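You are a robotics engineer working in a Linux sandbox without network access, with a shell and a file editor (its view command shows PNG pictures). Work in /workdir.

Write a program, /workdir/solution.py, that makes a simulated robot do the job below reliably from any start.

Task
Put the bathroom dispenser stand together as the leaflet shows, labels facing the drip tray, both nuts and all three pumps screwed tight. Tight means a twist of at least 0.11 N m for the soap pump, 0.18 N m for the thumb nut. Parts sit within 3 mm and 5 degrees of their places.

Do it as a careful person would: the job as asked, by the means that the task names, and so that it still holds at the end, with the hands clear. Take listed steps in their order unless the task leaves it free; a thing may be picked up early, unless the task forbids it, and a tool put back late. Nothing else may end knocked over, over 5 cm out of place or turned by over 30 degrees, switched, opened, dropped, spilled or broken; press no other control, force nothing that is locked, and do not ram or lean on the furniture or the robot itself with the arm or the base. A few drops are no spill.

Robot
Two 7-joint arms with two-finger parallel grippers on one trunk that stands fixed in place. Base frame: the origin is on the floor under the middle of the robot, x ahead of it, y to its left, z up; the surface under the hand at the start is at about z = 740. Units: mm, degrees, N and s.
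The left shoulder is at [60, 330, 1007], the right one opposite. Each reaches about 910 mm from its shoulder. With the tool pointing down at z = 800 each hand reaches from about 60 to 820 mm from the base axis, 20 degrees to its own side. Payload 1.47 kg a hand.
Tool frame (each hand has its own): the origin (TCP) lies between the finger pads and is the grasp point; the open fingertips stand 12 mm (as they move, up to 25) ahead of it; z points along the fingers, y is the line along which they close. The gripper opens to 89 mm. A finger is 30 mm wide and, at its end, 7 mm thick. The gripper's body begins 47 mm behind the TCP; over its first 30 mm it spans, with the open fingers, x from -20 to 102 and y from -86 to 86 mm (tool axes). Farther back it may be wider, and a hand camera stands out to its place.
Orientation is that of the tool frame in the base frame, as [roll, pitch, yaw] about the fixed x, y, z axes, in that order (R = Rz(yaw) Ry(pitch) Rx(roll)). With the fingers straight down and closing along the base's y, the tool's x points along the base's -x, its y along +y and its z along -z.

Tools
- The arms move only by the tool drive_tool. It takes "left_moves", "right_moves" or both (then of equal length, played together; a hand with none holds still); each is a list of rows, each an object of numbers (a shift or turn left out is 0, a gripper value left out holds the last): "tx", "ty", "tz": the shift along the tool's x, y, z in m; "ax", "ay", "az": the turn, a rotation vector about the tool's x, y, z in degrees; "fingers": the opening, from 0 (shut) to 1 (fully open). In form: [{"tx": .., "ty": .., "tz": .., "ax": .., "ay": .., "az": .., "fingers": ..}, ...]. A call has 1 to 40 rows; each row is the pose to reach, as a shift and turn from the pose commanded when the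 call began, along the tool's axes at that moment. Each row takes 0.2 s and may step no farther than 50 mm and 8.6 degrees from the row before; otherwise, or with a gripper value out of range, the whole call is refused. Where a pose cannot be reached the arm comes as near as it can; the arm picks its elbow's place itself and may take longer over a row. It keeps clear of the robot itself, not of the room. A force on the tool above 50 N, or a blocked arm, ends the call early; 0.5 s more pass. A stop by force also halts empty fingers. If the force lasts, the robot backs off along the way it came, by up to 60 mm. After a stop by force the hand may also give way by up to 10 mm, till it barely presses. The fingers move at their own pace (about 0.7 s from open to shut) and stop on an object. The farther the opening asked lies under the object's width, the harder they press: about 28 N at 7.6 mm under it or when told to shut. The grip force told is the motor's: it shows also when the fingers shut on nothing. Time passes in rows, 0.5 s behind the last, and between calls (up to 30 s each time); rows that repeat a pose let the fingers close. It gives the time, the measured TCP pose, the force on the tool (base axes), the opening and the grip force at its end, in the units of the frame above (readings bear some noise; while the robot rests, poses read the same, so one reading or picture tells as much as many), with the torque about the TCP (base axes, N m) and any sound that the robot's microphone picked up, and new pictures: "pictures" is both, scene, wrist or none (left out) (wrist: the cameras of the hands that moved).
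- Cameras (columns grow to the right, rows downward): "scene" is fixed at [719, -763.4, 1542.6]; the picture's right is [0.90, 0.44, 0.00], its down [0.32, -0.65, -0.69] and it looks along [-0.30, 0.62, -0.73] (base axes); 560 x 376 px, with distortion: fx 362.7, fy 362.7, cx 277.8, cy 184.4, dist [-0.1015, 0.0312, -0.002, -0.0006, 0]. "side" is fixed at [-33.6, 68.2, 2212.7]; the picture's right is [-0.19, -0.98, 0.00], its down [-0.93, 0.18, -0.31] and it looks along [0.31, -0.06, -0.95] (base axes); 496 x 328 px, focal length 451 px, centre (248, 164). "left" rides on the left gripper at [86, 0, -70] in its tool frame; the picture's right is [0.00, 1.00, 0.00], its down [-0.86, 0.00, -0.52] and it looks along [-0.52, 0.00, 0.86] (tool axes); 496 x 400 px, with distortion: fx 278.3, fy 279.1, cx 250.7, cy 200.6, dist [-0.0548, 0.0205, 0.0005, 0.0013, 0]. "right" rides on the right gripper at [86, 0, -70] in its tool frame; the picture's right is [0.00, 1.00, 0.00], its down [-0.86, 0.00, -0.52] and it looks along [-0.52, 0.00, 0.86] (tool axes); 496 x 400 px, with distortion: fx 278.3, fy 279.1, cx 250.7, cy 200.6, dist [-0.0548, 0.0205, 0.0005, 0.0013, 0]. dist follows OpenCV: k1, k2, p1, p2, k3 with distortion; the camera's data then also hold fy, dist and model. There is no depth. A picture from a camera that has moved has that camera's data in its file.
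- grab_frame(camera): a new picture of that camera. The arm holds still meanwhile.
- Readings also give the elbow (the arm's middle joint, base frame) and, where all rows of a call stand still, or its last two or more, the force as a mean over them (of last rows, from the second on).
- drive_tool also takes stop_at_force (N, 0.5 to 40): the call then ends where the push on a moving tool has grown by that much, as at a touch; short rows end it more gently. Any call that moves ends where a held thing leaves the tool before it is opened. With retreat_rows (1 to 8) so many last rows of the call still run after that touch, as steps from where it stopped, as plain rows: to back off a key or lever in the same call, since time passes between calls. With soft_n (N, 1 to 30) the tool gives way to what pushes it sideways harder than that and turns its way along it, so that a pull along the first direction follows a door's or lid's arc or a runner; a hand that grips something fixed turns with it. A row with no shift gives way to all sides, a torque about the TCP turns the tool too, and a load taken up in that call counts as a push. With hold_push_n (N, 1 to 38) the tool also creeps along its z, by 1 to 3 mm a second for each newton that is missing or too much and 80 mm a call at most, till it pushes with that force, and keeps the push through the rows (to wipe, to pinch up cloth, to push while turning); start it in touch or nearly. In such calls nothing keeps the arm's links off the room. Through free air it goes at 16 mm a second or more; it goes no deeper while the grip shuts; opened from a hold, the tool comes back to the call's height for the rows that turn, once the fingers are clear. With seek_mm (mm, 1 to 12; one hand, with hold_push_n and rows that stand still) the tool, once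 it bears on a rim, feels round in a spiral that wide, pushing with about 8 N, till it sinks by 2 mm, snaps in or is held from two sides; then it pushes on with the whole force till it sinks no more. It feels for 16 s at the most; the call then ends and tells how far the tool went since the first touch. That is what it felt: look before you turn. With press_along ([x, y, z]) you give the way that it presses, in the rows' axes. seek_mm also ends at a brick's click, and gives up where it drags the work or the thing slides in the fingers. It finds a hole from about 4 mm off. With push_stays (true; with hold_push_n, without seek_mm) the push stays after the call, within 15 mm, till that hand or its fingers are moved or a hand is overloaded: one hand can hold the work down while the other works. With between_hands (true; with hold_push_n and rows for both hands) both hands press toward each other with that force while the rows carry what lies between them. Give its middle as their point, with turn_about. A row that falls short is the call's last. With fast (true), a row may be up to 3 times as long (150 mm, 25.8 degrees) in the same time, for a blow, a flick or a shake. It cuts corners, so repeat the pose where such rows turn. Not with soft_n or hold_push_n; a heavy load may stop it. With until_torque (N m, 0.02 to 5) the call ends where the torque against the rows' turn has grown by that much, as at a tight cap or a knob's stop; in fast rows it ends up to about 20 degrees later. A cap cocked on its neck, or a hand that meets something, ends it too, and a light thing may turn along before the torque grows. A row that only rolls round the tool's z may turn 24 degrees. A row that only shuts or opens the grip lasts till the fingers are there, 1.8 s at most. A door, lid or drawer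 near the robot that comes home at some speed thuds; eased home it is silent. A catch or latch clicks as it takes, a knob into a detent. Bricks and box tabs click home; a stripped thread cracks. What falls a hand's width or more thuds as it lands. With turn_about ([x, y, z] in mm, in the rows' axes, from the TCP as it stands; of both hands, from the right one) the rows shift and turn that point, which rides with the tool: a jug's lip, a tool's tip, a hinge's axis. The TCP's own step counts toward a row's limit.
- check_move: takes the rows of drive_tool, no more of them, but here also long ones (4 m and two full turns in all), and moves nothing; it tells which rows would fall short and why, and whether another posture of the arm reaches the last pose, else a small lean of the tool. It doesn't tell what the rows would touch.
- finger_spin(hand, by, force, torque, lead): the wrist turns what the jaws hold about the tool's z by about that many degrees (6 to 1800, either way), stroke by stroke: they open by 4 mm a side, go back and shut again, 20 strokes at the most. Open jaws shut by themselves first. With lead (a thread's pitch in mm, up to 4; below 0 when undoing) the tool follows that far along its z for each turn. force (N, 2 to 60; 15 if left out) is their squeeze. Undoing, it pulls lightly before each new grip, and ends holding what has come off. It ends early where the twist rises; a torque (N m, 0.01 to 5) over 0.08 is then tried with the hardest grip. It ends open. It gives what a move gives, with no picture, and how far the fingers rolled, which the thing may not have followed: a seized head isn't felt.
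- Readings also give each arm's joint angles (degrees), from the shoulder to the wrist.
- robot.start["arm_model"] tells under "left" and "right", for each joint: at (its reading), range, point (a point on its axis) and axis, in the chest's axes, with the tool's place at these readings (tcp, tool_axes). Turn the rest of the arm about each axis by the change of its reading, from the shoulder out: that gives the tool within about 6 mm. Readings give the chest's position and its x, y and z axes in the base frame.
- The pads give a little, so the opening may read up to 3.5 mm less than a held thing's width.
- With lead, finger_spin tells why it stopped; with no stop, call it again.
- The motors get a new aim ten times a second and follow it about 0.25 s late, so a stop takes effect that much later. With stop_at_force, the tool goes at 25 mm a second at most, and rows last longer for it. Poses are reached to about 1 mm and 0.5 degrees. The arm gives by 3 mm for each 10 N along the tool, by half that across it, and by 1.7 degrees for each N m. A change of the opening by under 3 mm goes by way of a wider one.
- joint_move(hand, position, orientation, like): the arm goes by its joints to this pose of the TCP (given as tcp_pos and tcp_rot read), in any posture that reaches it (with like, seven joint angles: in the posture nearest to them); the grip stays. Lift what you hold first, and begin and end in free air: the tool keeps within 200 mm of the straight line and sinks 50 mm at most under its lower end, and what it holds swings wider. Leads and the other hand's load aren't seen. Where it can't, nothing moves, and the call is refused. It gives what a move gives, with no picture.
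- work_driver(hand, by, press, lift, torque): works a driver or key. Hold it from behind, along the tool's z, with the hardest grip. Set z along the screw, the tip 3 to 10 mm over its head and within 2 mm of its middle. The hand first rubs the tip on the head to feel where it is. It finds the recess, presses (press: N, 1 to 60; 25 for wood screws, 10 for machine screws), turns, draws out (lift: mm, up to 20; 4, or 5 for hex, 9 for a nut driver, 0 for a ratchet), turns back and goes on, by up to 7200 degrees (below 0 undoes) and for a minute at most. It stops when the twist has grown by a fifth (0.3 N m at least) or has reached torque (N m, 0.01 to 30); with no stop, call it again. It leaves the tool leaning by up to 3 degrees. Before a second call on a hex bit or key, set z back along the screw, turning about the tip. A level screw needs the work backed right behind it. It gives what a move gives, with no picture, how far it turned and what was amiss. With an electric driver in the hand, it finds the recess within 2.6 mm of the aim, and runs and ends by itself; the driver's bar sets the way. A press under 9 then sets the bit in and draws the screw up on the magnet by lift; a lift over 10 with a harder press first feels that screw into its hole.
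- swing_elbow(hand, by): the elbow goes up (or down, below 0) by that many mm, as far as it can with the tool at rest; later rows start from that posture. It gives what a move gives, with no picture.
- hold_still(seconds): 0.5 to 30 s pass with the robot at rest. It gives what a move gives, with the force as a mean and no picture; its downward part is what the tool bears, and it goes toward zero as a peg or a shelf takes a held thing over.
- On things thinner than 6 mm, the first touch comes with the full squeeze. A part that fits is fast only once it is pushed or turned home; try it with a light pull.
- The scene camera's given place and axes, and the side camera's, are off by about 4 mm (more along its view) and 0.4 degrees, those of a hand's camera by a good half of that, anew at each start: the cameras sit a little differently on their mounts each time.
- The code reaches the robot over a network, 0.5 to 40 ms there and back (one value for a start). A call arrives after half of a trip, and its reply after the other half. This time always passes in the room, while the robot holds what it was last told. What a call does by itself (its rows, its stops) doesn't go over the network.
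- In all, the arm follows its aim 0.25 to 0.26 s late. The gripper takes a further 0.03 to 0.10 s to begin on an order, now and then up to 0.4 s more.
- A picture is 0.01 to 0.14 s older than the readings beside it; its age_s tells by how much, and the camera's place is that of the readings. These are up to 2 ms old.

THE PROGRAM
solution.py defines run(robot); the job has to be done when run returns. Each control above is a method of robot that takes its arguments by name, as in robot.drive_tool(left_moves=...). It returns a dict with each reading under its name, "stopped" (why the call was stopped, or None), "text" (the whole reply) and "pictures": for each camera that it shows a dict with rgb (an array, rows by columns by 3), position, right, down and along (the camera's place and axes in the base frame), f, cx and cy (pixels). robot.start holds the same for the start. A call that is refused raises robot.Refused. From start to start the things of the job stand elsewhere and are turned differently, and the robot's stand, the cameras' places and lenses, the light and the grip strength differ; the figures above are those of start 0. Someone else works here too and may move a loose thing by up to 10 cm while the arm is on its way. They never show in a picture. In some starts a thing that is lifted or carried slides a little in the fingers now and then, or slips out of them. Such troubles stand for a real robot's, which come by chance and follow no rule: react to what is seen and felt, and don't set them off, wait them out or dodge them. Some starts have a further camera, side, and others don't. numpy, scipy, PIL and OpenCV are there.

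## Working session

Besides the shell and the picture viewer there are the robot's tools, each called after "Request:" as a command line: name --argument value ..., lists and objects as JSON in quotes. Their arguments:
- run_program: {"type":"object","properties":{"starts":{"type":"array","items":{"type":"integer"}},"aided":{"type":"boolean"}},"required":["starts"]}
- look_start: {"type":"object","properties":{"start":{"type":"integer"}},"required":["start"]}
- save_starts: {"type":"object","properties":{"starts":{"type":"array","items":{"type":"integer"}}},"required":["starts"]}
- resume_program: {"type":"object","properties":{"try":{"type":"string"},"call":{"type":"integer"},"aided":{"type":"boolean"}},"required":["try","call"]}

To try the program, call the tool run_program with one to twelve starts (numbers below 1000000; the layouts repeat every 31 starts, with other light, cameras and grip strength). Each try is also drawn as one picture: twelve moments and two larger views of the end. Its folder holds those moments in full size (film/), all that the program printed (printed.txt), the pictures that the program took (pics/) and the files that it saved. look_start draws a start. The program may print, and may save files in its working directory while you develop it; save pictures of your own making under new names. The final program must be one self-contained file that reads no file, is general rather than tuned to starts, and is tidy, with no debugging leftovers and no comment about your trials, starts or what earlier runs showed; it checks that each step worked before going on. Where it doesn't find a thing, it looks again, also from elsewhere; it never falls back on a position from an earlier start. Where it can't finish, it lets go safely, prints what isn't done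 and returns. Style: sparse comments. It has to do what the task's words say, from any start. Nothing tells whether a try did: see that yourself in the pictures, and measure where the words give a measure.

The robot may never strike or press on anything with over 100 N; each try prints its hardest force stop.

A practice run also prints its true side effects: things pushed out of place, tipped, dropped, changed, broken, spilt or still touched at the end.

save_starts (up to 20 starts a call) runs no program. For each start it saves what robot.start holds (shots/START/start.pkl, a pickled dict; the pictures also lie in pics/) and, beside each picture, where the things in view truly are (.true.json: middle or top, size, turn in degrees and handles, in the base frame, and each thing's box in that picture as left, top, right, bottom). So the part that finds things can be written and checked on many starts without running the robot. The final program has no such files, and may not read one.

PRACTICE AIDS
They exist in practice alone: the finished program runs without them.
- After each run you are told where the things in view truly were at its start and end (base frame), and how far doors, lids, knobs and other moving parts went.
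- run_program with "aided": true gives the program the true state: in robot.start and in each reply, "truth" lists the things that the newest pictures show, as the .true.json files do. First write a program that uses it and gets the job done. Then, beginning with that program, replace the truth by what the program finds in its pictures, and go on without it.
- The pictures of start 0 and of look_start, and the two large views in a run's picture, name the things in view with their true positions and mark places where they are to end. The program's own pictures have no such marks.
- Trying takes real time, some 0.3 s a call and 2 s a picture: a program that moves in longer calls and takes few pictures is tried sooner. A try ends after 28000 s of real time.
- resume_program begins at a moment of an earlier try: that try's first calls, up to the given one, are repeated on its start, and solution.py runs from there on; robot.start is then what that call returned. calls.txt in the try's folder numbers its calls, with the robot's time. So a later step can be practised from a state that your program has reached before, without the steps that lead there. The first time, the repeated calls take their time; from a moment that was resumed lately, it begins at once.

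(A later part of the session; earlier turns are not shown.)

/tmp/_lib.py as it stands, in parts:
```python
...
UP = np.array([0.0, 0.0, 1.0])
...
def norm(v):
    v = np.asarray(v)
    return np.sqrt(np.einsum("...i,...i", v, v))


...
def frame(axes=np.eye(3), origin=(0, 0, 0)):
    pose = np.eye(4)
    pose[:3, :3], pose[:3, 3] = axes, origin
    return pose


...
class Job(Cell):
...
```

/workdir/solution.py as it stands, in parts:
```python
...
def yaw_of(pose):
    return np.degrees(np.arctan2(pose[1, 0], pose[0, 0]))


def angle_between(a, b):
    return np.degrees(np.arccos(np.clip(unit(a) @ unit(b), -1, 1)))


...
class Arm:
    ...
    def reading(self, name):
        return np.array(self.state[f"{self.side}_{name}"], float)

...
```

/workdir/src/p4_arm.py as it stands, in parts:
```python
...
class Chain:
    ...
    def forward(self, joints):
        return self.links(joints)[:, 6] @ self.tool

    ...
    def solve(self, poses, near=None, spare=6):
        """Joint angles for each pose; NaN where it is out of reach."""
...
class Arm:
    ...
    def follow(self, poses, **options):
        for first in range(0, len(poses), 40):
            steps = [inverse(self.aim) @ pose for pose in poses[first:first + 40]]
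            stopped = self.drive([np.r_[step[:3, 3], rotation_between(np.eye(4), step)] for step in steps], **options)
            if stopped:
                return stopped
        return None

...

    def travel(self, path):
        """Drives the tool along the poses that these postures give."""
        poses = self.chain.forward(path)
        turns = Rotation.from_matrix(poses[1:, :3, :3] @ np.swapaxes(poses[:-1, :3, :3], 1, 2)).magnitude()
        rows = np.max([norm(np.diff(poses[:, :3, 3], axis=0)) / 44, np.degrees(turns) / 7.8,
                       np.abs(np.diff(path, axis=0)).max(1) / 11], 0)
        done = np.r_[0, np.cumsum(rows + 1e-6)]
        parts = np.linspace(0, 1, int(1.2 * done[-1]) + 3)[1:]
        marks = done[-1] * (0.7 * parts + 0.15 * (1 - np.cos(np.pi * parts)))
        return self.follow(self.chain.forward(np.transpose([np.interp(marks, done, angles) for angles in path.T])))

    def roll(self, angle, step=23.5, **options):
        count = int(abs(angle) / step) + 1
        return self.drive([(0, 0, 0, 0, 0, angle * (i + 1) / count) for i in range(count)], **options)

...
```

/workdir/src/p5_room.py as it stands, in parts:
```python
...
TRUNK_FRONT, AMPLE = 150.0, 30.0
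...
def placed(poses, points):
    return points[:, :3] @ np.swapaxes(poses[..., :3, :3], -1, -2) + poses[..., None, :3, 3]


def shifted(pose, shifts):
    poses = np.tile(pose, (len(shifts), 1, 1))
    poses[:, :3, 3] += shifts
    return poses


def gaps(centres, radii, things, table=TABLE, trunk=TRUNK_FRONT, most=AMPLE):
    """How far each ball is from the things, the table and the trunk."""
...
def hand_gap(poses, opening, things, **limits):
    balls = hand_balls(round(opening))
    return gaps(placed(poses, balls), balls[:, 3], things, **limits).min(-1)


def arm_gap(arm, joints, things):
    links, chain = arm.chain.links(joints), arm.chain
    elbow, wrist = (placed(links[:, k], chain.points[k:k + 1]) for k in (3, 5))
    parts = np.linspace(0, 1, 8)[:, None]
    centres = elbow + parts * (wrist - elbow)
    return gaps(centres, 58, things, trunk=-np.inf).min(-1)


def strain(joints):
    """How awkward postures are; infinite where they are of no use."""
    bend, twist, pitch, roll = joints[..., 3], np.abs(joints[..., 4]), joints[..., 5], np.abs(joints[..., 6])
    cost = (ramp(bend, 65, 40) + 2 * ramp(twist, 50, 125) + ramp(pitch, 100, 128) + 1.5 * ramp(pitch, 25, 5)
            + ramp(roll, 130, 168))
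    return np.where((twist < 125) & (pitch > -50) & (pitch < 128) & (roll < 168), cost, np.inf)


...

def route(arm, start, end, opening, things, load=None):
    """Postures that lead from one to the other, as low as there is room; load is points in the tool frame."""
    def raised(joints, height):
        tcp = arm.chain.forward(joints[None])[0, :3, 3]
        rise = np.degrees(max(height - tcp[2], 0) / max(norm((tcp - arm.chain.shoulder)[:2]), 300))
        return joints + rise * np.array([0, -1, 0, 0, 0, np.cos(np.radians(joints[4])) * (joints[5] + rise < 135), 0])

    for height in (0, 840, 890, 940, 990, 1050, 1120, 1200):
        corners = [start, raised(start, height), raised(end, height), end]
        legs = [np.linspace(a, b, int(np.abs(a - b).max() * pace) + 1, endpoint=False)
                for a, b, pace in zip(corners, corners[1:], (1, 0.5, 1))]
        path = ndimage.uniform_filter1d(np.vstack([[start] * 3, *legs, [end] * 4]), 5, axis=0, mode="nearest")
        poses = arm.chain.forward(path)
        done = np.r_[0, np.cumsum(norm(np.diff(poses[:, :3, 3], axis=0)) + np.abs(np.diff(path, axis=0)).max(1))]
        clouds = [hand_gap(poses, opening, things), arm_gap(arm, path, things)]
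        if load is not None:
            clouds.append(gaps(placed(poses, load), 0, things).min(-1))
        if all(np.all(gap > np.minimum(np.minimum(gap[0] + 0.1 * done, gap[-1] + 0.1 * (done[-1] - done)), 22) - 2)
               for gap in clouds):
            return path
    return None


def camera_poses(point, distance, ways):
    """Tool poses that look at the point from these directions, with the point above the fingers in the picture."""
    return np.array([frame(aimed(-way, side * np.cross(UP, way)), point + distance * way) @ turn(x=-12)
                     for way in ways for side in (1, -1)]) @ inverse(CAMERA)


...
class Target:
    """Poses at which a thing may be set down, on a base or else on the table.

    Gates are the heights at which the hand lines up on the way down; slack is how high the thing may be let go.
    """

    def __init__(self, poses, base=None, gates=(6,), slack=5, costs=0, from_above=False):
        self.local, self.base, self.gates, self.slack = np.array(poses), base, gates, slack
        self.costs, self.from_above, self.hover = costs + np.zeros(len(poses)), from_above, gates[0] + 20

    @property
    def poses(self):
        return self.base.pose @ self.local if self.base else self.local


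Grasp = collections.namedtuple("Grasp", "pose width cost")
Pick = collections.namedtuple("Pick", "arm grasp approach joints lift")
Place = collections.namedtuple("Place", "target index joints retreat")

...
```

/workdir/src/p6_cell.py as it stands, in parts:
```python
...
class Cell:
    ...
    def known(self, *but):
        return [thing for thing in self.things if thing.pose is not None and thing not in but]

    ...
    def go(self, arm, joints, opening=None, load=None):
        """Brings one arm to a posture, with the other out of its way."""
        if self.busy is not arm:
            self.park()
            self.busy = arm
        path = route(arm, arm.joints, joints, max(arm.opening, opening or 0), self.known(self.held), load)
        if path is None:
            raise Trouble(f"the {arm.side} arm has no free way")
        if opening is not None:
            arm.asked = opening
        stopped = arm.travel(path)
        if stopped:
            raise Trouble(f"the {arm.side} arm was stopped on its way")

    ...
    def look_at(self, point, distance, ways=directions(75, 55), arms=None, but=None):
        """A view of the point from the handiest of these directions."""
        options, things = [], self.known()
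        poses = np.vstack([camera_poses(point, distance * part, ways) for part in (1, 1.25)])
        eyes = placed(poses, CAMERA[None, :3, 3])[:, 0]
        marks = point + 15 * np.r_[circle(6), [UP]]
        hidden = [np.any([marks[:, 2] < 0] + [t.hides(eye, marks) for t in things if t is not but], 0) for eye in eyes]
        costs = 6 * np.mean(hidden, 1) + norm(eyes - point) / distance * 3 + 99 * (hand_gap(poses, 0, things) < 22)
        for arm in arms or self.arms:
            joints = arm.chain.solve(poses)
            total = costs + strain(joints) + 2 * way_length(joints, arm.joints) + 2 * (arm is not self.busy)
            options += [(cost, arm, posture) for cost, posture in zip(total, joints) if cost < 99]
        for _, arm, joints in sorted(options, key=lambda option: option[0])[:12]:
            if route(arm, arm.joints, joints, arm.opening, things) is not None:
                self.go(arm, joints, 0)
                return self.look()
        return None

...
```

```bash
cd /workdir; python3 - <<'E'
f='src/p5_room.py'; s=open(f).read()
a=s.index("def route("); b=s.index("def camera_poses")
s=s[:a]+'''def climb(arm, joints):
    """Postures that lift the hand in steps of 10 mm: straight up as far as the arm can, then from the shoulder."""
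    pose, path = arm.chain.forward(joints[None])[0], [joints]
    step = np.degrees(10 / max(norm((pose[:3, 3] - arm.chain.shoulder)[:2]), 300))
    for posture in arm.chain.solve(shifted(pose, np.arange(10, 500, 10)[:, None] * UP), joints):
        if not np.isfinite(strain(posture)) or np.abs(posture - path[-1]).max() > 9:
            pitch = np.cos(np.radians(path[-1][4])) * (path[-1][5] < 125)
            posture = path[-1] + step * np.array([0, -1, 0, 0, 0, pitch, 0])
        path.append(posture)
    return np.array(path)


def route(arm, end, opening, things, load=None):
    """Postures that lead to this one, as low as there is room, and the room at each; load is points in the tool frame."""
    def room(path):
        poses = arm.chain.forward(path)
        carried = AMPLE if load is None else gaps(placed(poses, load), 0, things).min(-1)
        return np.minimum(np.minimum(hand_gap(poses, opening, things), arm_gap(arm, path, things) + 10), carried)

    climbs = [climb(arm, joints) for joints in (arm.posture, end)]
    heights = [arm.chain.forward(path[:1])[0, 2, 3] for path in climbs]
    for height in (0, 840, 880, 920, 960, 1000, 1050, 1120, 1200):
        up, down = (path[:max(0, int(height - z) // 10) + 1] for path, z in zip(climbs, heights))
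        across = np.linspace(up[-1], down[-1], int(np.abs(up[-1] - down[-1]).max() / 2) + 2)
        rooms = [room(leg) for leg in (up, across, down)]
        done = np.linspace(0, 8 * np.abs(up[-1] - down[-1]).max(), len(across))
        needed = np.minimum(np.minimum(rooms[0][0] + 0.2 * done, rooms[2][0] + 0.2 * done[::-1]), 22)
        if np.all(rooms[1] > needed - 2) and all(gap.min() > min(gap[0], 8) - 2 for gap in rooms[::2]):
            return np.vstack([up, across, down[::-1]]), np.r_[rooms[0], rooms[1], rooms[2][::-1]]
    return None


'''+s[b:]
open(f,'w').write(s)

f='src/p4_arm.py'; s=open(f).read()
a=s.index("    def travel("); b=s.index("    def roll(")
s=s[:a]+'''    def travel(self, path, room):
        """Drives the tool along the poses that these postures give, slowly where there is little room."""
        poses = self.chain.forward(path)
        turns = Rotation.from_matrix(poses[1:, :3, :3] @ np.swapaxes(poses[:-1, :3, :3], 1, 2)).magnitude()
        rows = np.max([norm(np.diff(poses[:, :3, 3], axis=0)) / 47, np.degrees(turns) / 8.1,
                       np.abs(np.diff(path, axis=0)).max(1) / 11], 0)
        room = ndimage.minimum_filter1d(np.r_[10, room[1:-1], 10], 7)
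        done = np.r_[0, np.cumsum(rows * np.interp(room[1:], (8, 30), (2.2, 1)) + 1e-6)]
        marks = np.linspace(0, done[-1], int(done[-1]) + 2)[1:]
        return self.follow(self.chain.forward(np.transpose([np.interp(marks, done, angles) for angles in path.T])))

'''+s[b:]
s=s.replace('''    @property
    def opening(self):''','''    @property
    def posture(self):
        """The joint angles that the chain gives for the aim."""
        joints = self.chain.solve(self.aim, self.joints, spare=0)[0]
        return joints if np.abs(joints - self.joints).max() < 90 else self.joints

    @property
    def opening(self):''')
open(f,'w').write(s)

f='src/p6_cell.py'; s=open(f).read()
s=s.replace("path = route(arm, arm.joints, joints, max(arm.opening, opening or 0), self.known(self.held), load)\n        if path is None:","way = route(arm, joints, max(arm.opening, opening or 0), self.known(self.held), load)\n        if way is None:")
s=s.replace("""        stopped = arm.travel(path)
        if stopped:""","""        if arm.travel(*way):""")
s=s.replace("route(arm, arm.joints, joints, arm.opening, things)","route(arm, joints, arm.opening, things)")
open(f,'w').write(s)
E
time timeout 550 python3 tools/mock.py 29 0 2 3 2>&1 | tail -30
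```

```text
/tmp/_lib.py:850: UserWarning: Gimbal lock detected. Setting third angle to zero since it is not possible to uniquely determine all angles.
  reply = getattr(self.robot, name)(**arguments)
29 cpu29 t660 c313 p49 tray:r0 sham:r0 cond:l0 wash:l0 bar:l0 nut:r0 nut:r0 pump:r30>60 pump:l27>75 pump:r22>90
0 cpu18 t684 c332 p49 tray:r0 sham:r0 cond:r0 wash:r0 bar:l0 nut:r0 nut:r0 pump:r12>90 pump:r12>90 pump:r12>90
2 cpu21 t721 c334 p52 tray:r0 sham:r0 cond:l0 wash:r0 bar:l0 nut:r0* nut:l0 nut:r0 pump:l42>60 pump:r44>60 pump:r42>60
3 cpu33 t714 c340 p55 tray:r0 sham:l0 cond:l0 wash:l0 bar:l0 nut:l0 nut:r15* nut:r0 pump:l67w4*>67 pump:l42>60 pump:l27>75 pump:r15>75
real	1m43.345s
user	1m16.364s
sys	0m1.564s
```

```bash
cd /workdir; df -h . | tail -1; ls runs | tail -5; ls runs/022_start22 runs/022_start22/pics | head -40; head -5 runs/022_start22/calls.txt; cat tools/bx.sh tools/last.sh; python3 -c "
import json,glob
f=sorted(glob.glob('/workdir/runs/022_start22/pics/*.json'))[-1]; print(f, open(f).read()[:900])"
```

```text
/dev/vda        252G  2.0G   80G   3% /
019_start30
020_start12
020_start30
021_start22
022_start22
runs/022_start22:
calls.txt
film
film.png
pics
printed.txt
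solution.py

runs/022_start22/pics:
000_left.json
000_left.png
000_right.json
000_right.png
000_scene.json
000_scene.png
000_side.json
000_side.png
002_scene.json
002_scene.png
010_scene.json
010_scene.png
012_scene.json
012_scene.png
014_scene.json
014_scene.png
016_scene.json
016_scene.png
018_scene.json
018_scene.png
020_scene.json
020_scene.png
022_scene.json
022_scene.png
024_scene.json
024_scene.png
1 3.7 s joint_move
2 3.7 s grab_frame
3 5.1 s drive_tool
4 8.7 s joint_move
5 13.4 s drive_tool
#!/bin/bash
cd /workdir; cat src/p[0-9]*.py src/x_lab.py src/$1.py > solution.py; python3 -m py_compile solution.py
#!/bin/bash
ls -d /workdir/runs/* | tail -1
/workdir/runs/022_start22/pics/024_scene.json {"position": [410.7, 696.2, 1706.4], "right": [-0.9262, -0.3771, 0.0], "down": [-0.2665, 0.6546, -0.7074], "along": [0.2668, -0.6552, -0.7068], "f": 378.6, "cx": 277.8, "cy": 184.4, "fy": 378.6, "dist": [-0.1015, 0.0312, -0.002, -0.0006, 0], "model": "radial", "age_s": 0.09}
```

```bash
cd /workdir; cat > src/x_debug.py <<'E'


# ================================================================ development logging
import pickle, time, traceback, sys
np.set_printoptions(suppress=True,linewidth=200,precision=1)
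_LOG=open('log.txt','w'); _D={'n':0,'job':None,'depth':0,'t':0,'truth':[], 'sum':[]}
def _log(*a): print(f"{_D['n']:4d} {_D['t']:6.1f}"+' '*(1+_D['depth']),*a,file=_LOG,flush=True)
_call=Arm.call
def _c(self,name,**k):
    _D['n']+=1
    try: o=_call(self,name,**k)
    except Trouble as e: _D['n']-=1; _log('REFUSED',e); raise
    _D['t']=o['time_s']
    if 'truth' in o and name=='grab_frame': _D['truth']=o['truth']
    if name!='grab_frame':
        rows=k.get(self.side+'_moves',[]); opt={a:b for a,b in k.items() if not a.endswith('_moves') and a not in('position','orientation','like','hand')}
        extra=[l for l in o['text'].split('\n') if l and not l.startswith(('time_s','left_','right_','chest','left joints','right joints','truth'))]
        last=np.array([rows[-1][a]*m for a,m in zip(('tx','ty','tz','ax','ay','az'),[1e3]*3+[1]*3)]) if rows else ''
        _log(f"> {self.side[0]} {name[:5]}{len(rows)} {last} {opt or ''} @{self.pose[:3,3]} q{self.joints.round().astype(int)} F{self.reading('ft_force')} T{self.state[self.side+'_torque']} w{self.opening}",*extra)
    return o
Arm.call=_c
_look=Arm.look
def _l(self,*a):
    v=_look(self,*a); j=_D['job']; v.n=_D['n']; _log('look',self.side,v.eye)
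    pickle.dump(dict(n=_D['n'],side=self.side,tool=self.pose,opening=self.opening,table_from=a[0],mount=self.mount.copy(),truth=_D['truth'],
        poses=[(t.name,t.pose,t.fitted) for t in j.things],held=j.held and j.things.index(j.held)),open('looks.pkl','ab'))
    return v
Arm.look=_l
def _desc(t):
    if t.pose is None: return t.name+' None'
    s=f"{t.name} {t.middle} yaw{yaw_of(t.pose):.1f} tilt{angle_between(t.pose[:3,2],UP):.1f}"
    c=[u for u in _D['truth'] if t.name in u['name']]
    if c:
        u=min(c,key=lambda u:norm(u['centre']-t.middle)); s+=f" | true {u['centre']} {u['yaw']} {u['tilt']} err{t.middle-u['centre']}"
    return s
def _show(x):
    if isinstance(x,Thing): return _desc(x)
    if isinstance(x,Pick): return f"pick({x.arm.side} w{x.grasp.width} at{x.grasp.pose[:3,3]} z{x.grasp.pose[:3,2]} lift{x.lift})"
    if isinstance(x,Grasp): return f"grasp({x.pose[:3,3]} z{np.round(x.pose[:3,2],2).tolist()})"
    if isinstance(x,Place): return f"place({x.target.poses[x.index][:3,3]} base={x.target.base and x.target.base.name})"
    if isinstance(x,(bool,np.bool_,int,str)): return str(x)
    if isinstance(x,(float,np.floating)): return f'{x:.2f}'
    return ''
def _wrap(cls,name,enter=True):
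    f=getattr(cls,name)
    def g(self,*a,**k):
        if enter: _log(name,*filter(None,map(_show,a)))
        _D['depth']+=1; t0=time.process_time()
        try: r=f(self,*a,**k)
        except Trouble as e: _D['depth']-=1; _log('!!',name,e); raise
        _D['depth']-=1; t0=time.process_time()-t0
        _log('=',name,_show(r),*[_show(x) for x in a[:1] if isinstance(x,Thing)],f'cpu{t0:.0f}' if t0>2 else ''); return r
    setattr(cls,name,g)
for _n in 'take put screw lower tighten hunt bring recover install fasten draw_stand_near read_label sits get_bearings'.split(): _wrap(Job,_n)
for _n in 'in_hand confirm spot plan_step'.split(): _wrap(Job,_n,False)
def _wf(name):
    f=globals()[name]
    def g(t,*a,**k):
        r=f(t,*a,**k); _D[name]=r
        if sys._getframe(1).f_code.co_name in('confirm','in_hand','sits','spot','put'): _log('   ',name,_show(r),_desc(t) if name in('fit',) else '')
        return r
    globals()[name]=g
for _n in 'search best_fit fit edge_support shade_support'.split(): _wf(_n)
_insist=Job.insist
def _i(self,step,*a):
    n,t=_D['n'],_D['t']
    try: return _insist(self,step,*a)
    finally:
        _D['sum'].append(f"{n}:{_D['t']-t:.0f}")
        if step.__name__=='g' and not a:
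            for x in self.things: _log('known',_desc(x))
            _log('mounts',[np.round(r.mount,2).tolist() for r in self.arms],self.area.tolist())
Job.insist=_i
_init=Job.__init__
def _ii(self,r): _init(self,r); _D['job']=self
Job.__init__=_ii
_run=run
def run(robot):
    t0=time.process_time()
    try: _run(robot)
    except Exception: traceback.print_exc(limit=-4); _log(traceback.format_exc())
    print(' '.join(_D['sum']),f"t{_D['t']:.0f} cpu{time.process_time()-t0:.0f}")
E
cat > tools/bd.sh <<'E'
#!/bin/bash
cd /workdir; cat src/p[0-9]*.py src/x_debug.py > solution.py; python3 -m py_compile solution.py
E
chmod +x tools/bd.sh; tools/bd.sh
```

```text
(no output)
```

Request:
run_program --starts '[29,0,3,13]' --aided true

```text
start 29: the program ran to its end; ended at 10 s after 4 calls; force stops 0; side effects: none; picture: runs/023_start29/film.png
truly, at the start (base frame, mm): dispenser stand middle [480.0, -104.0, 803.0], turned -85.0 degrees; shampoo bottle middle [395.0, 117.0, 798.0], turned -71.0 degrees; conditioner bottle middle [476.0, 238.0, 798.0], turned -136.0 degrees; body wash bottle middle [369.0, -166.0, 798.0], turned -7.0 degrees; lock bar middle [595.0, 262.0, 757.0], turned -86.0 degrees; drip tray middle [404.0, -509.0, 748.0], turned -75.0 degrees; soap pump middle [621.0, -19.0, 752.0], turned -8.0 degrees; soap pump middle [385.0, -297.0, 758.0], turned 133.0 degrees; soap pump middle [785.0, -349.0, 758.0], turned -75.0 degrees; thumb nut middle [590.0, -85.0, 749.0], turned 93.0 degrees; thumb nut middle [309.0, -340.0, 749.0], turned 140.0 degrees
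truly, at the end (base frame, mm): dispenser stand middle [480.0, -104.0, 803.0], turned -85.0 degrees; shampoo bottle middle [395.0, 117.0, 798.0], turned -71.0 degrees; conditioner bottle middle [476.0, 238.0, 798.0], turned -136.0 degrees; body wash bottle middle [369.0, -166.0, 798.0], turned -7.0 degrees; lock bar middle [595.0, 262.0, 757.0], turned -86.0 degrees; drip tray middle [404.0, -509.0, 748.0], turned -75.0 degrees; soap pump middle [621.0, -19.0, 752.0], turned -8.0 degrees; soap pump middle [385.0, -297.0, 758.0], turned 133.0 degrees; soap pump middle [785.0, -349.0, 758.0], turned -75.0 degrees; thumb nut middle [590.0, -85.0, 749.0], turned 93.0 degrees; thumb nut middle [309.0, -340.0, 749.0], turned 140.0 degrees
Traceback (most recent call last):
  File "solution.py", line 1314, in look
    return self.busy.look(self.area[0, 0])
           ~~~~~~~~~~~~~~^^^^^^^^^^^^^^^^^
  File "solution.py", line 1815, in _l
    v=_look(self,*a); j=_D['job']; v.n=_D['n']; _log('look',self.side,v.eye)
  File "solution.py", line 857, in look
    picture = self.call("grab_frame", camera=self.side)["pictures"][self.side]
              ~~~~~~~~~^^^^^^^^^^^^^^^^^^^^^^^^^^^^^^^^
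  File "solution.py", line 1804, in _c
    _D['t']=o['time_s']
            ~^^^^^^^^^^
KeyError: 'time_s'
0:10 t10 cpu0

start 0: the program ran to its end; ended at 10 s after 4 calls; force stops 0; side effects: none; picture: runs/023_start0/film.png
truly, at the start (base frame, mm): dispenser stand middle [570.0, -117.0, 803.0], turned -164.0 degrees; shampoo bottle middle [448.0, 69.0, 798.0], turned 142.0 degrees; conditioner bottle middle [325.0, 187.0, 798.0], turned 67.0 degrees; body wash bottle middle [322.0, 4.0, 798.0], turned 33.0 degrees; lock bar middle [442.0, 298.0, 757.0], turned -71.0 degrees; drip tray middle [405.0, -347.0, 748.0], turned -100.0 degrees; soap pump middle [386.0, -110.0, 758.0], turned -139.0 degrees; soap pump middle [451.0, -365.0, 752.0], turned -16.0 degrees; soap pump middle [692.0, -329.0, 758.0], turned -159.0 degrees; thumb nut middle [389.0, -489.0, 749.0], turned -35.0 degrees; thumb nut middle [746.0, -365.0, 749.0], turned 141.0 degrees; pump holder middle [532.0, -360.0, 779.0], turned -90.0 degrees; bar rest middle [442.0, 298.0, 747.0], turned -71.0 degrees
truly, at the end (base frame, mm): dispenser stand middle [570.0, -117.0, 803.0], turned -164.0 degrees; shampoo bottle middle [448.0, 69.0, 798.0], turned 142.0 degrees; conditioner bottle middle [325.0, 187.0, 798.0], turned 67.0 degrees; body wash bottle middle [322.0, 4.0, 798.0], turned 33.0 degrees; lock bar middle [442.0, 298.0, 757.0], turned -71.0 degrees; drip tray middle [405.0, -347.0, 748.0], turned -100.0 degrees; soap pump middle [386.0, -110.0, 758.0], turned -139.0 degrees; soap pump middle [451.0, -365.0, 752.0], turned -16.0 degrees; soap pump middle [692.0, -329.0, 758.0], turned -159.0 degrees; thumb nut middle [389.0, -489.0, 749.0], turned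 -35.0 degrees; thumb nut middle [746.0, -365.0, 749.0], turned 141.0 degrees; pump holder middle [532.0, -360.0, 779.0], turned -90.0 degrees
Traceback (most recent call last):
  File "solution.py", line 1314, in look
    return self.busy.look(self.area[0, 0])
           ~~~~~~~~~~~~~~^^^^^^^^^^^^^^^^^
  File "solution.py", line 1815, in _l
    v=_look(self,*a); j=_D['job']; v.n=_D['n']; _log('look',self.side,v.eye)
  File "solution.py", line 857, in look
    picture = self.call("grab_frame", camera=self.side)["pictures"][self.side]
              ~~~~~~~~~^^^^^^^^^^^^^^^^^^^^^^^^^^^^^^^^
  File "solution.py", line 1804, in _c
    _D['t']=o['time_s']
            ~^^^^^^^^^^
KeyError: 'time_s'
0:10 t10 cpu0

start 3: the program ran to its end; ended at 10 s after 4 calls; force stops 0; side effects: none; picture: runs/023_start3/film.png
truly, at the start (base frame, mm): dispenser stand middle [614.0, 58.0, 803.0], turned -87.0 degrees; shampoo bottle middle [593.0, 260.0, 798.0], turned -12.0 degrees; conditioner bottle middle [449.0, 212.0, 798.0], turned 42.0 degrees; body wash bottle middle [454.0, 87.0, 798.0], turned -162.0 degrees; lock bar middle [655.0, 413.0, 757.0], turned -91.0 degrees; drip tray middle [519.0, -321.0, 748.0], turned -99.0 degrees; soap pump middle [804.0, 244.0, 759.0], turned -91.0 degrees; soap pump middle [714.0, -19.0, 758.0], turned 77.0 degrees; soap pump middle [574.0, -380.0, 752.0], turned -7.0 degrees; thumb nut middle [498.0, -24.0, 749.0], turned 34.0 degrees; thumb nut middle [817.0, -226.0, 749.0], turned -93.0 degrees
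truly, at the end (base frame, mm): dispenser stand middle [614.0, 58.0, 803.0], turned -87.0 degrees; shampoo bottle middle [593.0, 260.0, 798.0], turned -12.0 degrees; conditioner bottle middle [449.0, 212.0, 798.0], turned 42.0 degrees; body wash bottle middle [454.0, 87.0, 798.0], turned -162.0 degrees; lock bar middle [655.0, 413.0, 757.0], turned -91.0 degrees; drip tray middle [519.0, -321.0, 748.0], turned -99.0 degrees; soap pump middle [804.0, 244.0, 759.0], turned -91.0 degrees; soap pump middle [714.0, -19.0, 758.0], turned 77.0 degrees; soap pump middle [574.0, -380.0, 752.0], turned -7.0 degrees; thumb nut middle [498.0, -24.0, 749.0], turned 34.0 degrees; thumb nut middle [817.0, -226.0, 749.0], turned -93.0 degrees; pump holder middle [682.0, -260.0, 779.0], turned -90.0 degrees
Traceback (most recent call last):
  File "solution.py", line 1314, in look
    return self.busy.look(self.area[0, 0])
           ~~~~~~~~~~~~~~^^^^^^^^^^^^^^^^^
  File "solution.py", line 1815, in _l
    v=_look(self,*a); j=_D['job']; v.n=_D['n']; _log('look',self.side,v.eye)
  File "solution.py", line 857, in look
    picture = self.call("grab_frame", camera=self.side)["pictures"][self.side]
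              ~~~~~~~~~^^^^^^^^^^^^^^^^^^^^^^^^^^^^^^^^
  File "solution.py", line 1804, in _c
    _D['t']=o['time_s']
            ~^^^^^^^^^^
KeyError: 'time_s'
0:10 t10 cpu0

start 13: the program ran to its end; ended at 10 s after 4 calls; force stops 0; side effects: none; picture: runs/023_start13/film.png
truly, at the start (base frame, mm): dispenser stand middle [518.0, 25.0, 803.0], turned -149.0 degrees; shampoo bottle middle [524.0, 349.0, 798.0], turned 11.0 degrees; conditioner bottle middle [497.0, 437.0, 798.0], turned 91.0 degrees; body wash bottle middle [761.0, 88.0, 798.0], turned 126.0 degrees; lock bar middle [605.0, 303.0, 757.0], turned -91.0 degrees; drip tray middle [476.0, -202.0, 748.0], turned -92.0 degrees; soap pump middle [722.0, -282.0, 758.0], turned -47.0 degrees; soap pump middle [496.0, -369.0, 758.0], turned 164.0 degrees; soap pump middle [572.0, -251.0, 758.0], turned 4.0 degrees; thumb nut middle [852.0, -296.0, 749.0], turned 108.0 degrees; thumb nut middle [415.0, -166.0, 749.0], turned -15.0 degrees; pump holder middle [652.0, -266.0, 779.0], turned -88.0 degrees
truly, at the end (base frame, mm): dispenser stand middle [518.0, 25.0, 803.0], turned -149.0 degrees; shampoo bottle middle [524.0, 349.0, 798.0], turned 11.0 degrees; conditioner bottle middle [497.0, 437.0, 798.0], turned 91.0 degrees; body wash bottle middle [761.0, 88.0, 798.0], turned 126.0 degrees; lock bar middle [605.0, 303.0, 757.0], turned -91.0 degrees; drip tray middle [476.0, -202.0, 748.0], turned -92.0 degrees; soap pump middle [722.0, -282.0, 758.0], turned -47.0 degrees; soap pump middle [496.0, -369.0, 758.0], turned 164.0 degrees; soap pump middle [572.0, -251.0, 758.0], turned 4.0 degrees; thumb nut middle [852.0, -296.0, 749.0], turned 108.0 degrees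; thumb nut middle [415.0, -166.0, 749.0], turned -15.0 degrees; pump holder middle [652.0, -266.0, 779.0], turned -88.0 degrees
Traceback (most recent call last):
  File "solution.py", line 1314, in look
    return self.busy.look(self.area[0, 0])
           ~~~~~~~~~~~~~~^^^^^^^^^^^^^^^^^
  File "solution.py", line 1815, in _l
    v=_look(self,*a); j=_D['job']; v.n=_D['n']; _log('look',self.side,v.eye)
  File "solution.py", line 857, in look
    picture = self.call("grab_frame", camera=self.side)["pictures"][self.side]
              ~~~~~~~~~^^^^^^^^^^^^^^^^^^^^^^^^^^^^^^^^
  File "solution.py", line 1804, in _c
    _D['t']=o['time_s']
            ~^^^^^^^^^^
KeyError: 'time_s'
0:10 t10 cpu0
```

```bash
cd /workdir; sed -i "s/_D\['t'\]=o\['time_s'\]/_D['t']=o.get('time_s',_D['t'])/" src/x_debug.py; tools/bd.sh; cat runs/023_start0/log.txt; (timeout 1500 python3 tools/mock.py $(seq 4 28) 30 1 > /tmp/mock1.txt 2>&1 &)
```

```text
   0    0.0  get_bearings
   1    3.5   > r joint0   @[ 300.5 -560.  1149.9] q[-42 -25  -1 111  -1  94  -3] F[-0.3 -0.8  0.4] T[-0.02, 0.0, 0.01] w89.0
   2    6.9   > l joint0   @[ 299.6  559.9 1150. ] q[-42 -26  -1 112  -1  94  -3] F[0.8 0.8 0.5] T[-0.01, 0.01, -0.04] w88.7
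   3    9.8   > r drive12 [-197.4 -395.7   89.5   10.9   29.8  -39. ]  @[ 403.8 -129.9 1060. ] q[ -8 -46  38 143  17  48  19] F[ 0.  -0.1 -0.3] T[-0.03, 0.02, -0.03] w0.0
   4    9.8   known leaflet None
   4    9.8   known pump holder None
   4    9.8   known bar rest None
   4    9.8   known stand None
   4    9.8   known lock bar None
   4    9.8   known drip tray None
   4    9.8   known shampoo None
   4    9.8   known conditioner None
   4    9.8   known body wash None
   4    9.8   known soap pump None
   4    9.8   known soap pump None
   4    9.8   known soap pump None
   4    9.8   known thumb nut None
   4    9.8   known thumb nut None
   4    9.8   mounts [[0.0, 0.0, 0.0, 0.0, 0.0, 0.0], [0.0, 0.0, 0.0, 0.0, 0.0, 0.0]] [[440.0, 800.0], [-450.0, 450.0]]
   4    9.8   Traceback (most recent call last):
  File "solution.py", line 1871, in run
    try: _run(robot)
         ~~~~^^^^^^^
  File "solution.py", line 1786, in run
    job.insist(*steps[0][1:])
    ~~~~~~~~~~^^^^^^^^^^^^^^^
  File "solution.py", line 1858, in _i
    try: return _insist(self,step,*a)
                ~~~~~~~^^^^^^^^^^^^^^
  File "solution.py", line 1639, in insist
    return step(*arguments)
  File "solution.py", line 1840, in g
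    try: r=f(self,*a,**k)
           ~^^^^^^^^^^^^^
  File "solution.py", line 1436, in get_bearings
    views = self.survey()
  File "solution.py", line 1351, in survey
    views.append(self.look())
                 ~~~~~~~~~^^
  File "solution.py", line 1314, in look
    return self.busy.look(self.area[0, 0])
           ~~~~~~~~~~~~~~^^^^^^^^^^^^^^^^^
  File "solution.py", line 1815, in _l
    v=_look(self,*a); j=_D['job']; v.n=_D['n']; _log('look',self.side,v.eye)
  File "solution.py", line 857, in look
    picture = self.call("grab_frame", camera=self.side)["pictures"][self.side]
              ~~~~~~~~~^^^^^^^^^^^^^^^^^^^^^^^^^^^^^^^^
  File "solution.py", line 1804, in _c
    _D['t']=o['time_s']
            ~^^^^^^^^^^
KeyError: 'time_s'
```

Request:
run_program --starts '[29,0,13]' --aided true

```text
start 29: the program ran to its end; ended at 363 s after 224 calls; force stops 0; side effects: none; picture: runs/024_start29/film.png
truly, at the start (base frame, mm): dispenser stand middle [480.0, -104.0, 803.0], turned -85.0 degrees; shampoo bottle middle [395.0, 117.0, 798.0], turned -71.0 degrees; conditioner bottle middle [476.0, 238.0, 798.0], turned -136.0 degrees; body wash bottle middle [369.0, -166.0, 798.0], turned -7.0 degrees; lock bar middle [595.0, 262.0, 757.0], turned -86.0 degrees; drip tray middle [404.0, -509.0, 748.0], turned -75.0 degrees; soap pump middle [621.0, -19.0, 752.0], turned -8.0 degrees; soap pump middle [385.0, -297.0, 758.0], turned 133.0 degrees; soap pump middle [785.0, -349.0, 758.0], turned -75.0 degrees; thumb nut middle [590.0, -85.0, 749.0], turned 93.0 degrees; thumb nut middle [309.0, -340.0, 749.0], turned 140.0 degrees
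truly, at the end (base frame, mm): dispenser stand middle [480.0, -104.0, 803.0], turned -85.0 degrees; shampoo bottle middle [494.0, -33.0, 810.0], turned -84.0 degrees; conditioner bottle middle [519.0, 128.0, 798.0], turned -101.0 degrees; body wash bottle middle [369.0, -166.0, 798.0], turned -7.0 degrees; lock bar middle [595.0, 262.0, 757.0], turned -86.0 degrees; drip tray middle [441.0, -107.0, 763.0], turned -84.0 degrees; soap pump middle [621.0, -19.0, 752.0], turned -8.0 degrees; soap pump middle [385.0, -297.0, 758.0], turned 133.0 degrees; soap pump middle [785.0, -349.0, 758.0], turned -75.0 degrees; thumb nut middle [590.0, -85.0, 749.0], turned 93.0 degrees; thumb nut middle [309.0, -340.0, 749.0], turned 140.0 degrees
the drip tray does not go home
the right arm was stopped on its way
the left arm was stopped on its way
Not done: conditioner, body wash, lock bar, thumb nut 1, thumb nut 2, pump of the shampoo, pump of the conditioner, pump of the body wash
0:86 32:0 32:215 183:35 213:23 t363 cpu93

start 0: the program ran to its end; ended at 524 s after 277 calls; force stops 0; side effects: none; picture: runs/024_start0/film.png
truly, at the start (base frame, mm): dispenser stand middle [570.0, -117.0, 803.0], turned -164.0 degrees; shampoo bottle middle [448.0, 69.0, 798.0], turned 142.0 degrees; conditioner bottle middle [325.0, 187.0, 798.0], turned 67.0 degrees; body wash bottle middle [322.0, 4.0, 798.0], turned 33.0 degrees; lock bar middle [442.0, 298.0, 757.0], turned -71.0 degrees; drip tray middle [405.0, -347.0, 748.0], turned -100.0 degrees; soap pump middle [386.0, -110.0, 758.0], turned -139.0 degrees; soap pump middle [451.0, -365.0, 752.0], turned -16.0 degrees; soap pump middle [692.0, -329.0, 758.0], turned -159.0 degrees; thumb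 nut middle [389.0, -489.0, 749.0], turned -35.0 degrees; thumb nut middle [746.0, -365.0, 749.0], turned 141.0 degrees; pump holder middle [532.0, -360.0, 779.0], turned -90.0 degrees; bar rest middle [442.0, 298.0, 747.0], turned -71.0 degrees
truly, at the end (base frame, mm): dispenser stand middle [570.0, -117.0, 803.0], turned -164.0 degrees; shampoo bottle middle [644.0, -118.0, 810.0], turned -165.0 degrees; conditioner bottle middle [577.0, -137.0, 810.0], turned -164.0 degrees; body wash bottle middle [509.0, -156.0, 810.0], turned -164.0 degrees; lock bar middle [442.0, 296.0, 757.0], turned -75.0 degrees; drip tray middle [563.0, -88.0, 760.0], turned -165.0 degrees; soap pump middle [386.0, -110.0, 758.0], turned -139.0 degrees; soap pump middle [451.0, -365.0, 752.0], turned -16.0 degrees; soap pump middle [692.0, -329.0, 758.0], turned -159.0 degrees; thumb nut middle [389.0, -489.0, 749.0], turned -35.0 degrees; thumb nut middle [746.0, -365.0, 749.0], turned 141.0 degrees
the fingers missed the lock bar
the fingers missed the lock bar
the fingers missed the lock bar
the fingers missed the lock bar
the lock bar did not come free
Not done: lock bar, thumb nut 1, thumb nut 2, pump of the shampoo, pump of the conditioner, pump of the body wash
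0:232 79:0 79:65 119:32 146:80 203:30 226:81 t524 cpu140

start 13: the program ran to its end; ended at 1048 s after 601 calls; force stops 0; side effects: pump holder was pushed out of place; pump2 is still touched; picture: runs/024_start13/film.png
truly, at the start (base frame, mm): dispenser stand middle [518.0, 25.0, 803.0], turned -149.0 degrees; shampoo bottle middle [524.0, 349.0, 798.0], turned 11.0 degrees; conditioner bottle middle [497.0, 437.0, 798.0], turned 91.0 degrees; body wash bottle middle [761.0, 88.0, 798.0], turned 126.0 degrees; lock bar middle [605.0, 303.0, 757.0], turned -91.0 degrees; drip tray middle [476.0, -202.0, 748.0], turned -92.0 degrees; soap pump middle [722.0, -282.0, 758.0], turned -47.0 degrees; soap pump middle [496.0, -369.0, 758.0], turned 164.0 degrees; soap pump middle [572.0, -251.0, 758.0], turned 4.0 degrees; thumb nut middle [852.0, -296.0, 749.0], turned 108.0 degrees; thumb nut middle [415.0, -166.0, 749.0], turned -15.0 degrees; pump holder middle [652.0, -266.0, 779.0], turned -88.0 degrees
truly, at the end (base frame, mm): dispenser stand middle [517.0, 25.0, 803.0], turned -149.0 degrees; shampoo bottle middle [589.0, 42.0, 810.0], turned -149.0 degrees; conditioner bottle middle [530.0, 6.0, 810.0], turned -148.0 degrees; body wash bottle middle [468.0, -29.0, 810.0], turned -150.0 degrees; lock bar middle [529.0, 7.0, 851.0], turned -149.0 degrees; drip tray middle [502.0, 51.0, 760.0], turned -150.0 degrees; soap pump middle [722.0, -282.0, 758.0], turned -47.0 degrees; soap pump middle [496.0, -369.0, 758.0], turned 164.0 degrees; soap pump middle [290.0, -540.0, 1122.0], turned 75.0 degrees; thumb nut middle [420.0, -58.0, 863.0], turned 143.0 degrees; thumb nut middle [637.0, 71.0, 863.0], turned -39.0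 degrees
the drip tray does not go home
the left arm was stopped on its way
the fingers missed the lock bar
the fingers missed the lock bar
the fingers missed the lock bar
the stand is not where it was
the stand is not where it was
the stand is not where it was
Not done: pump of the shampoo, pump of the conditioner, pump of the body wash
0:85 32:0 32:189 169:60 206:26 223:48 247:88 315:118 388:144 483:280 t1048 cpu201
```

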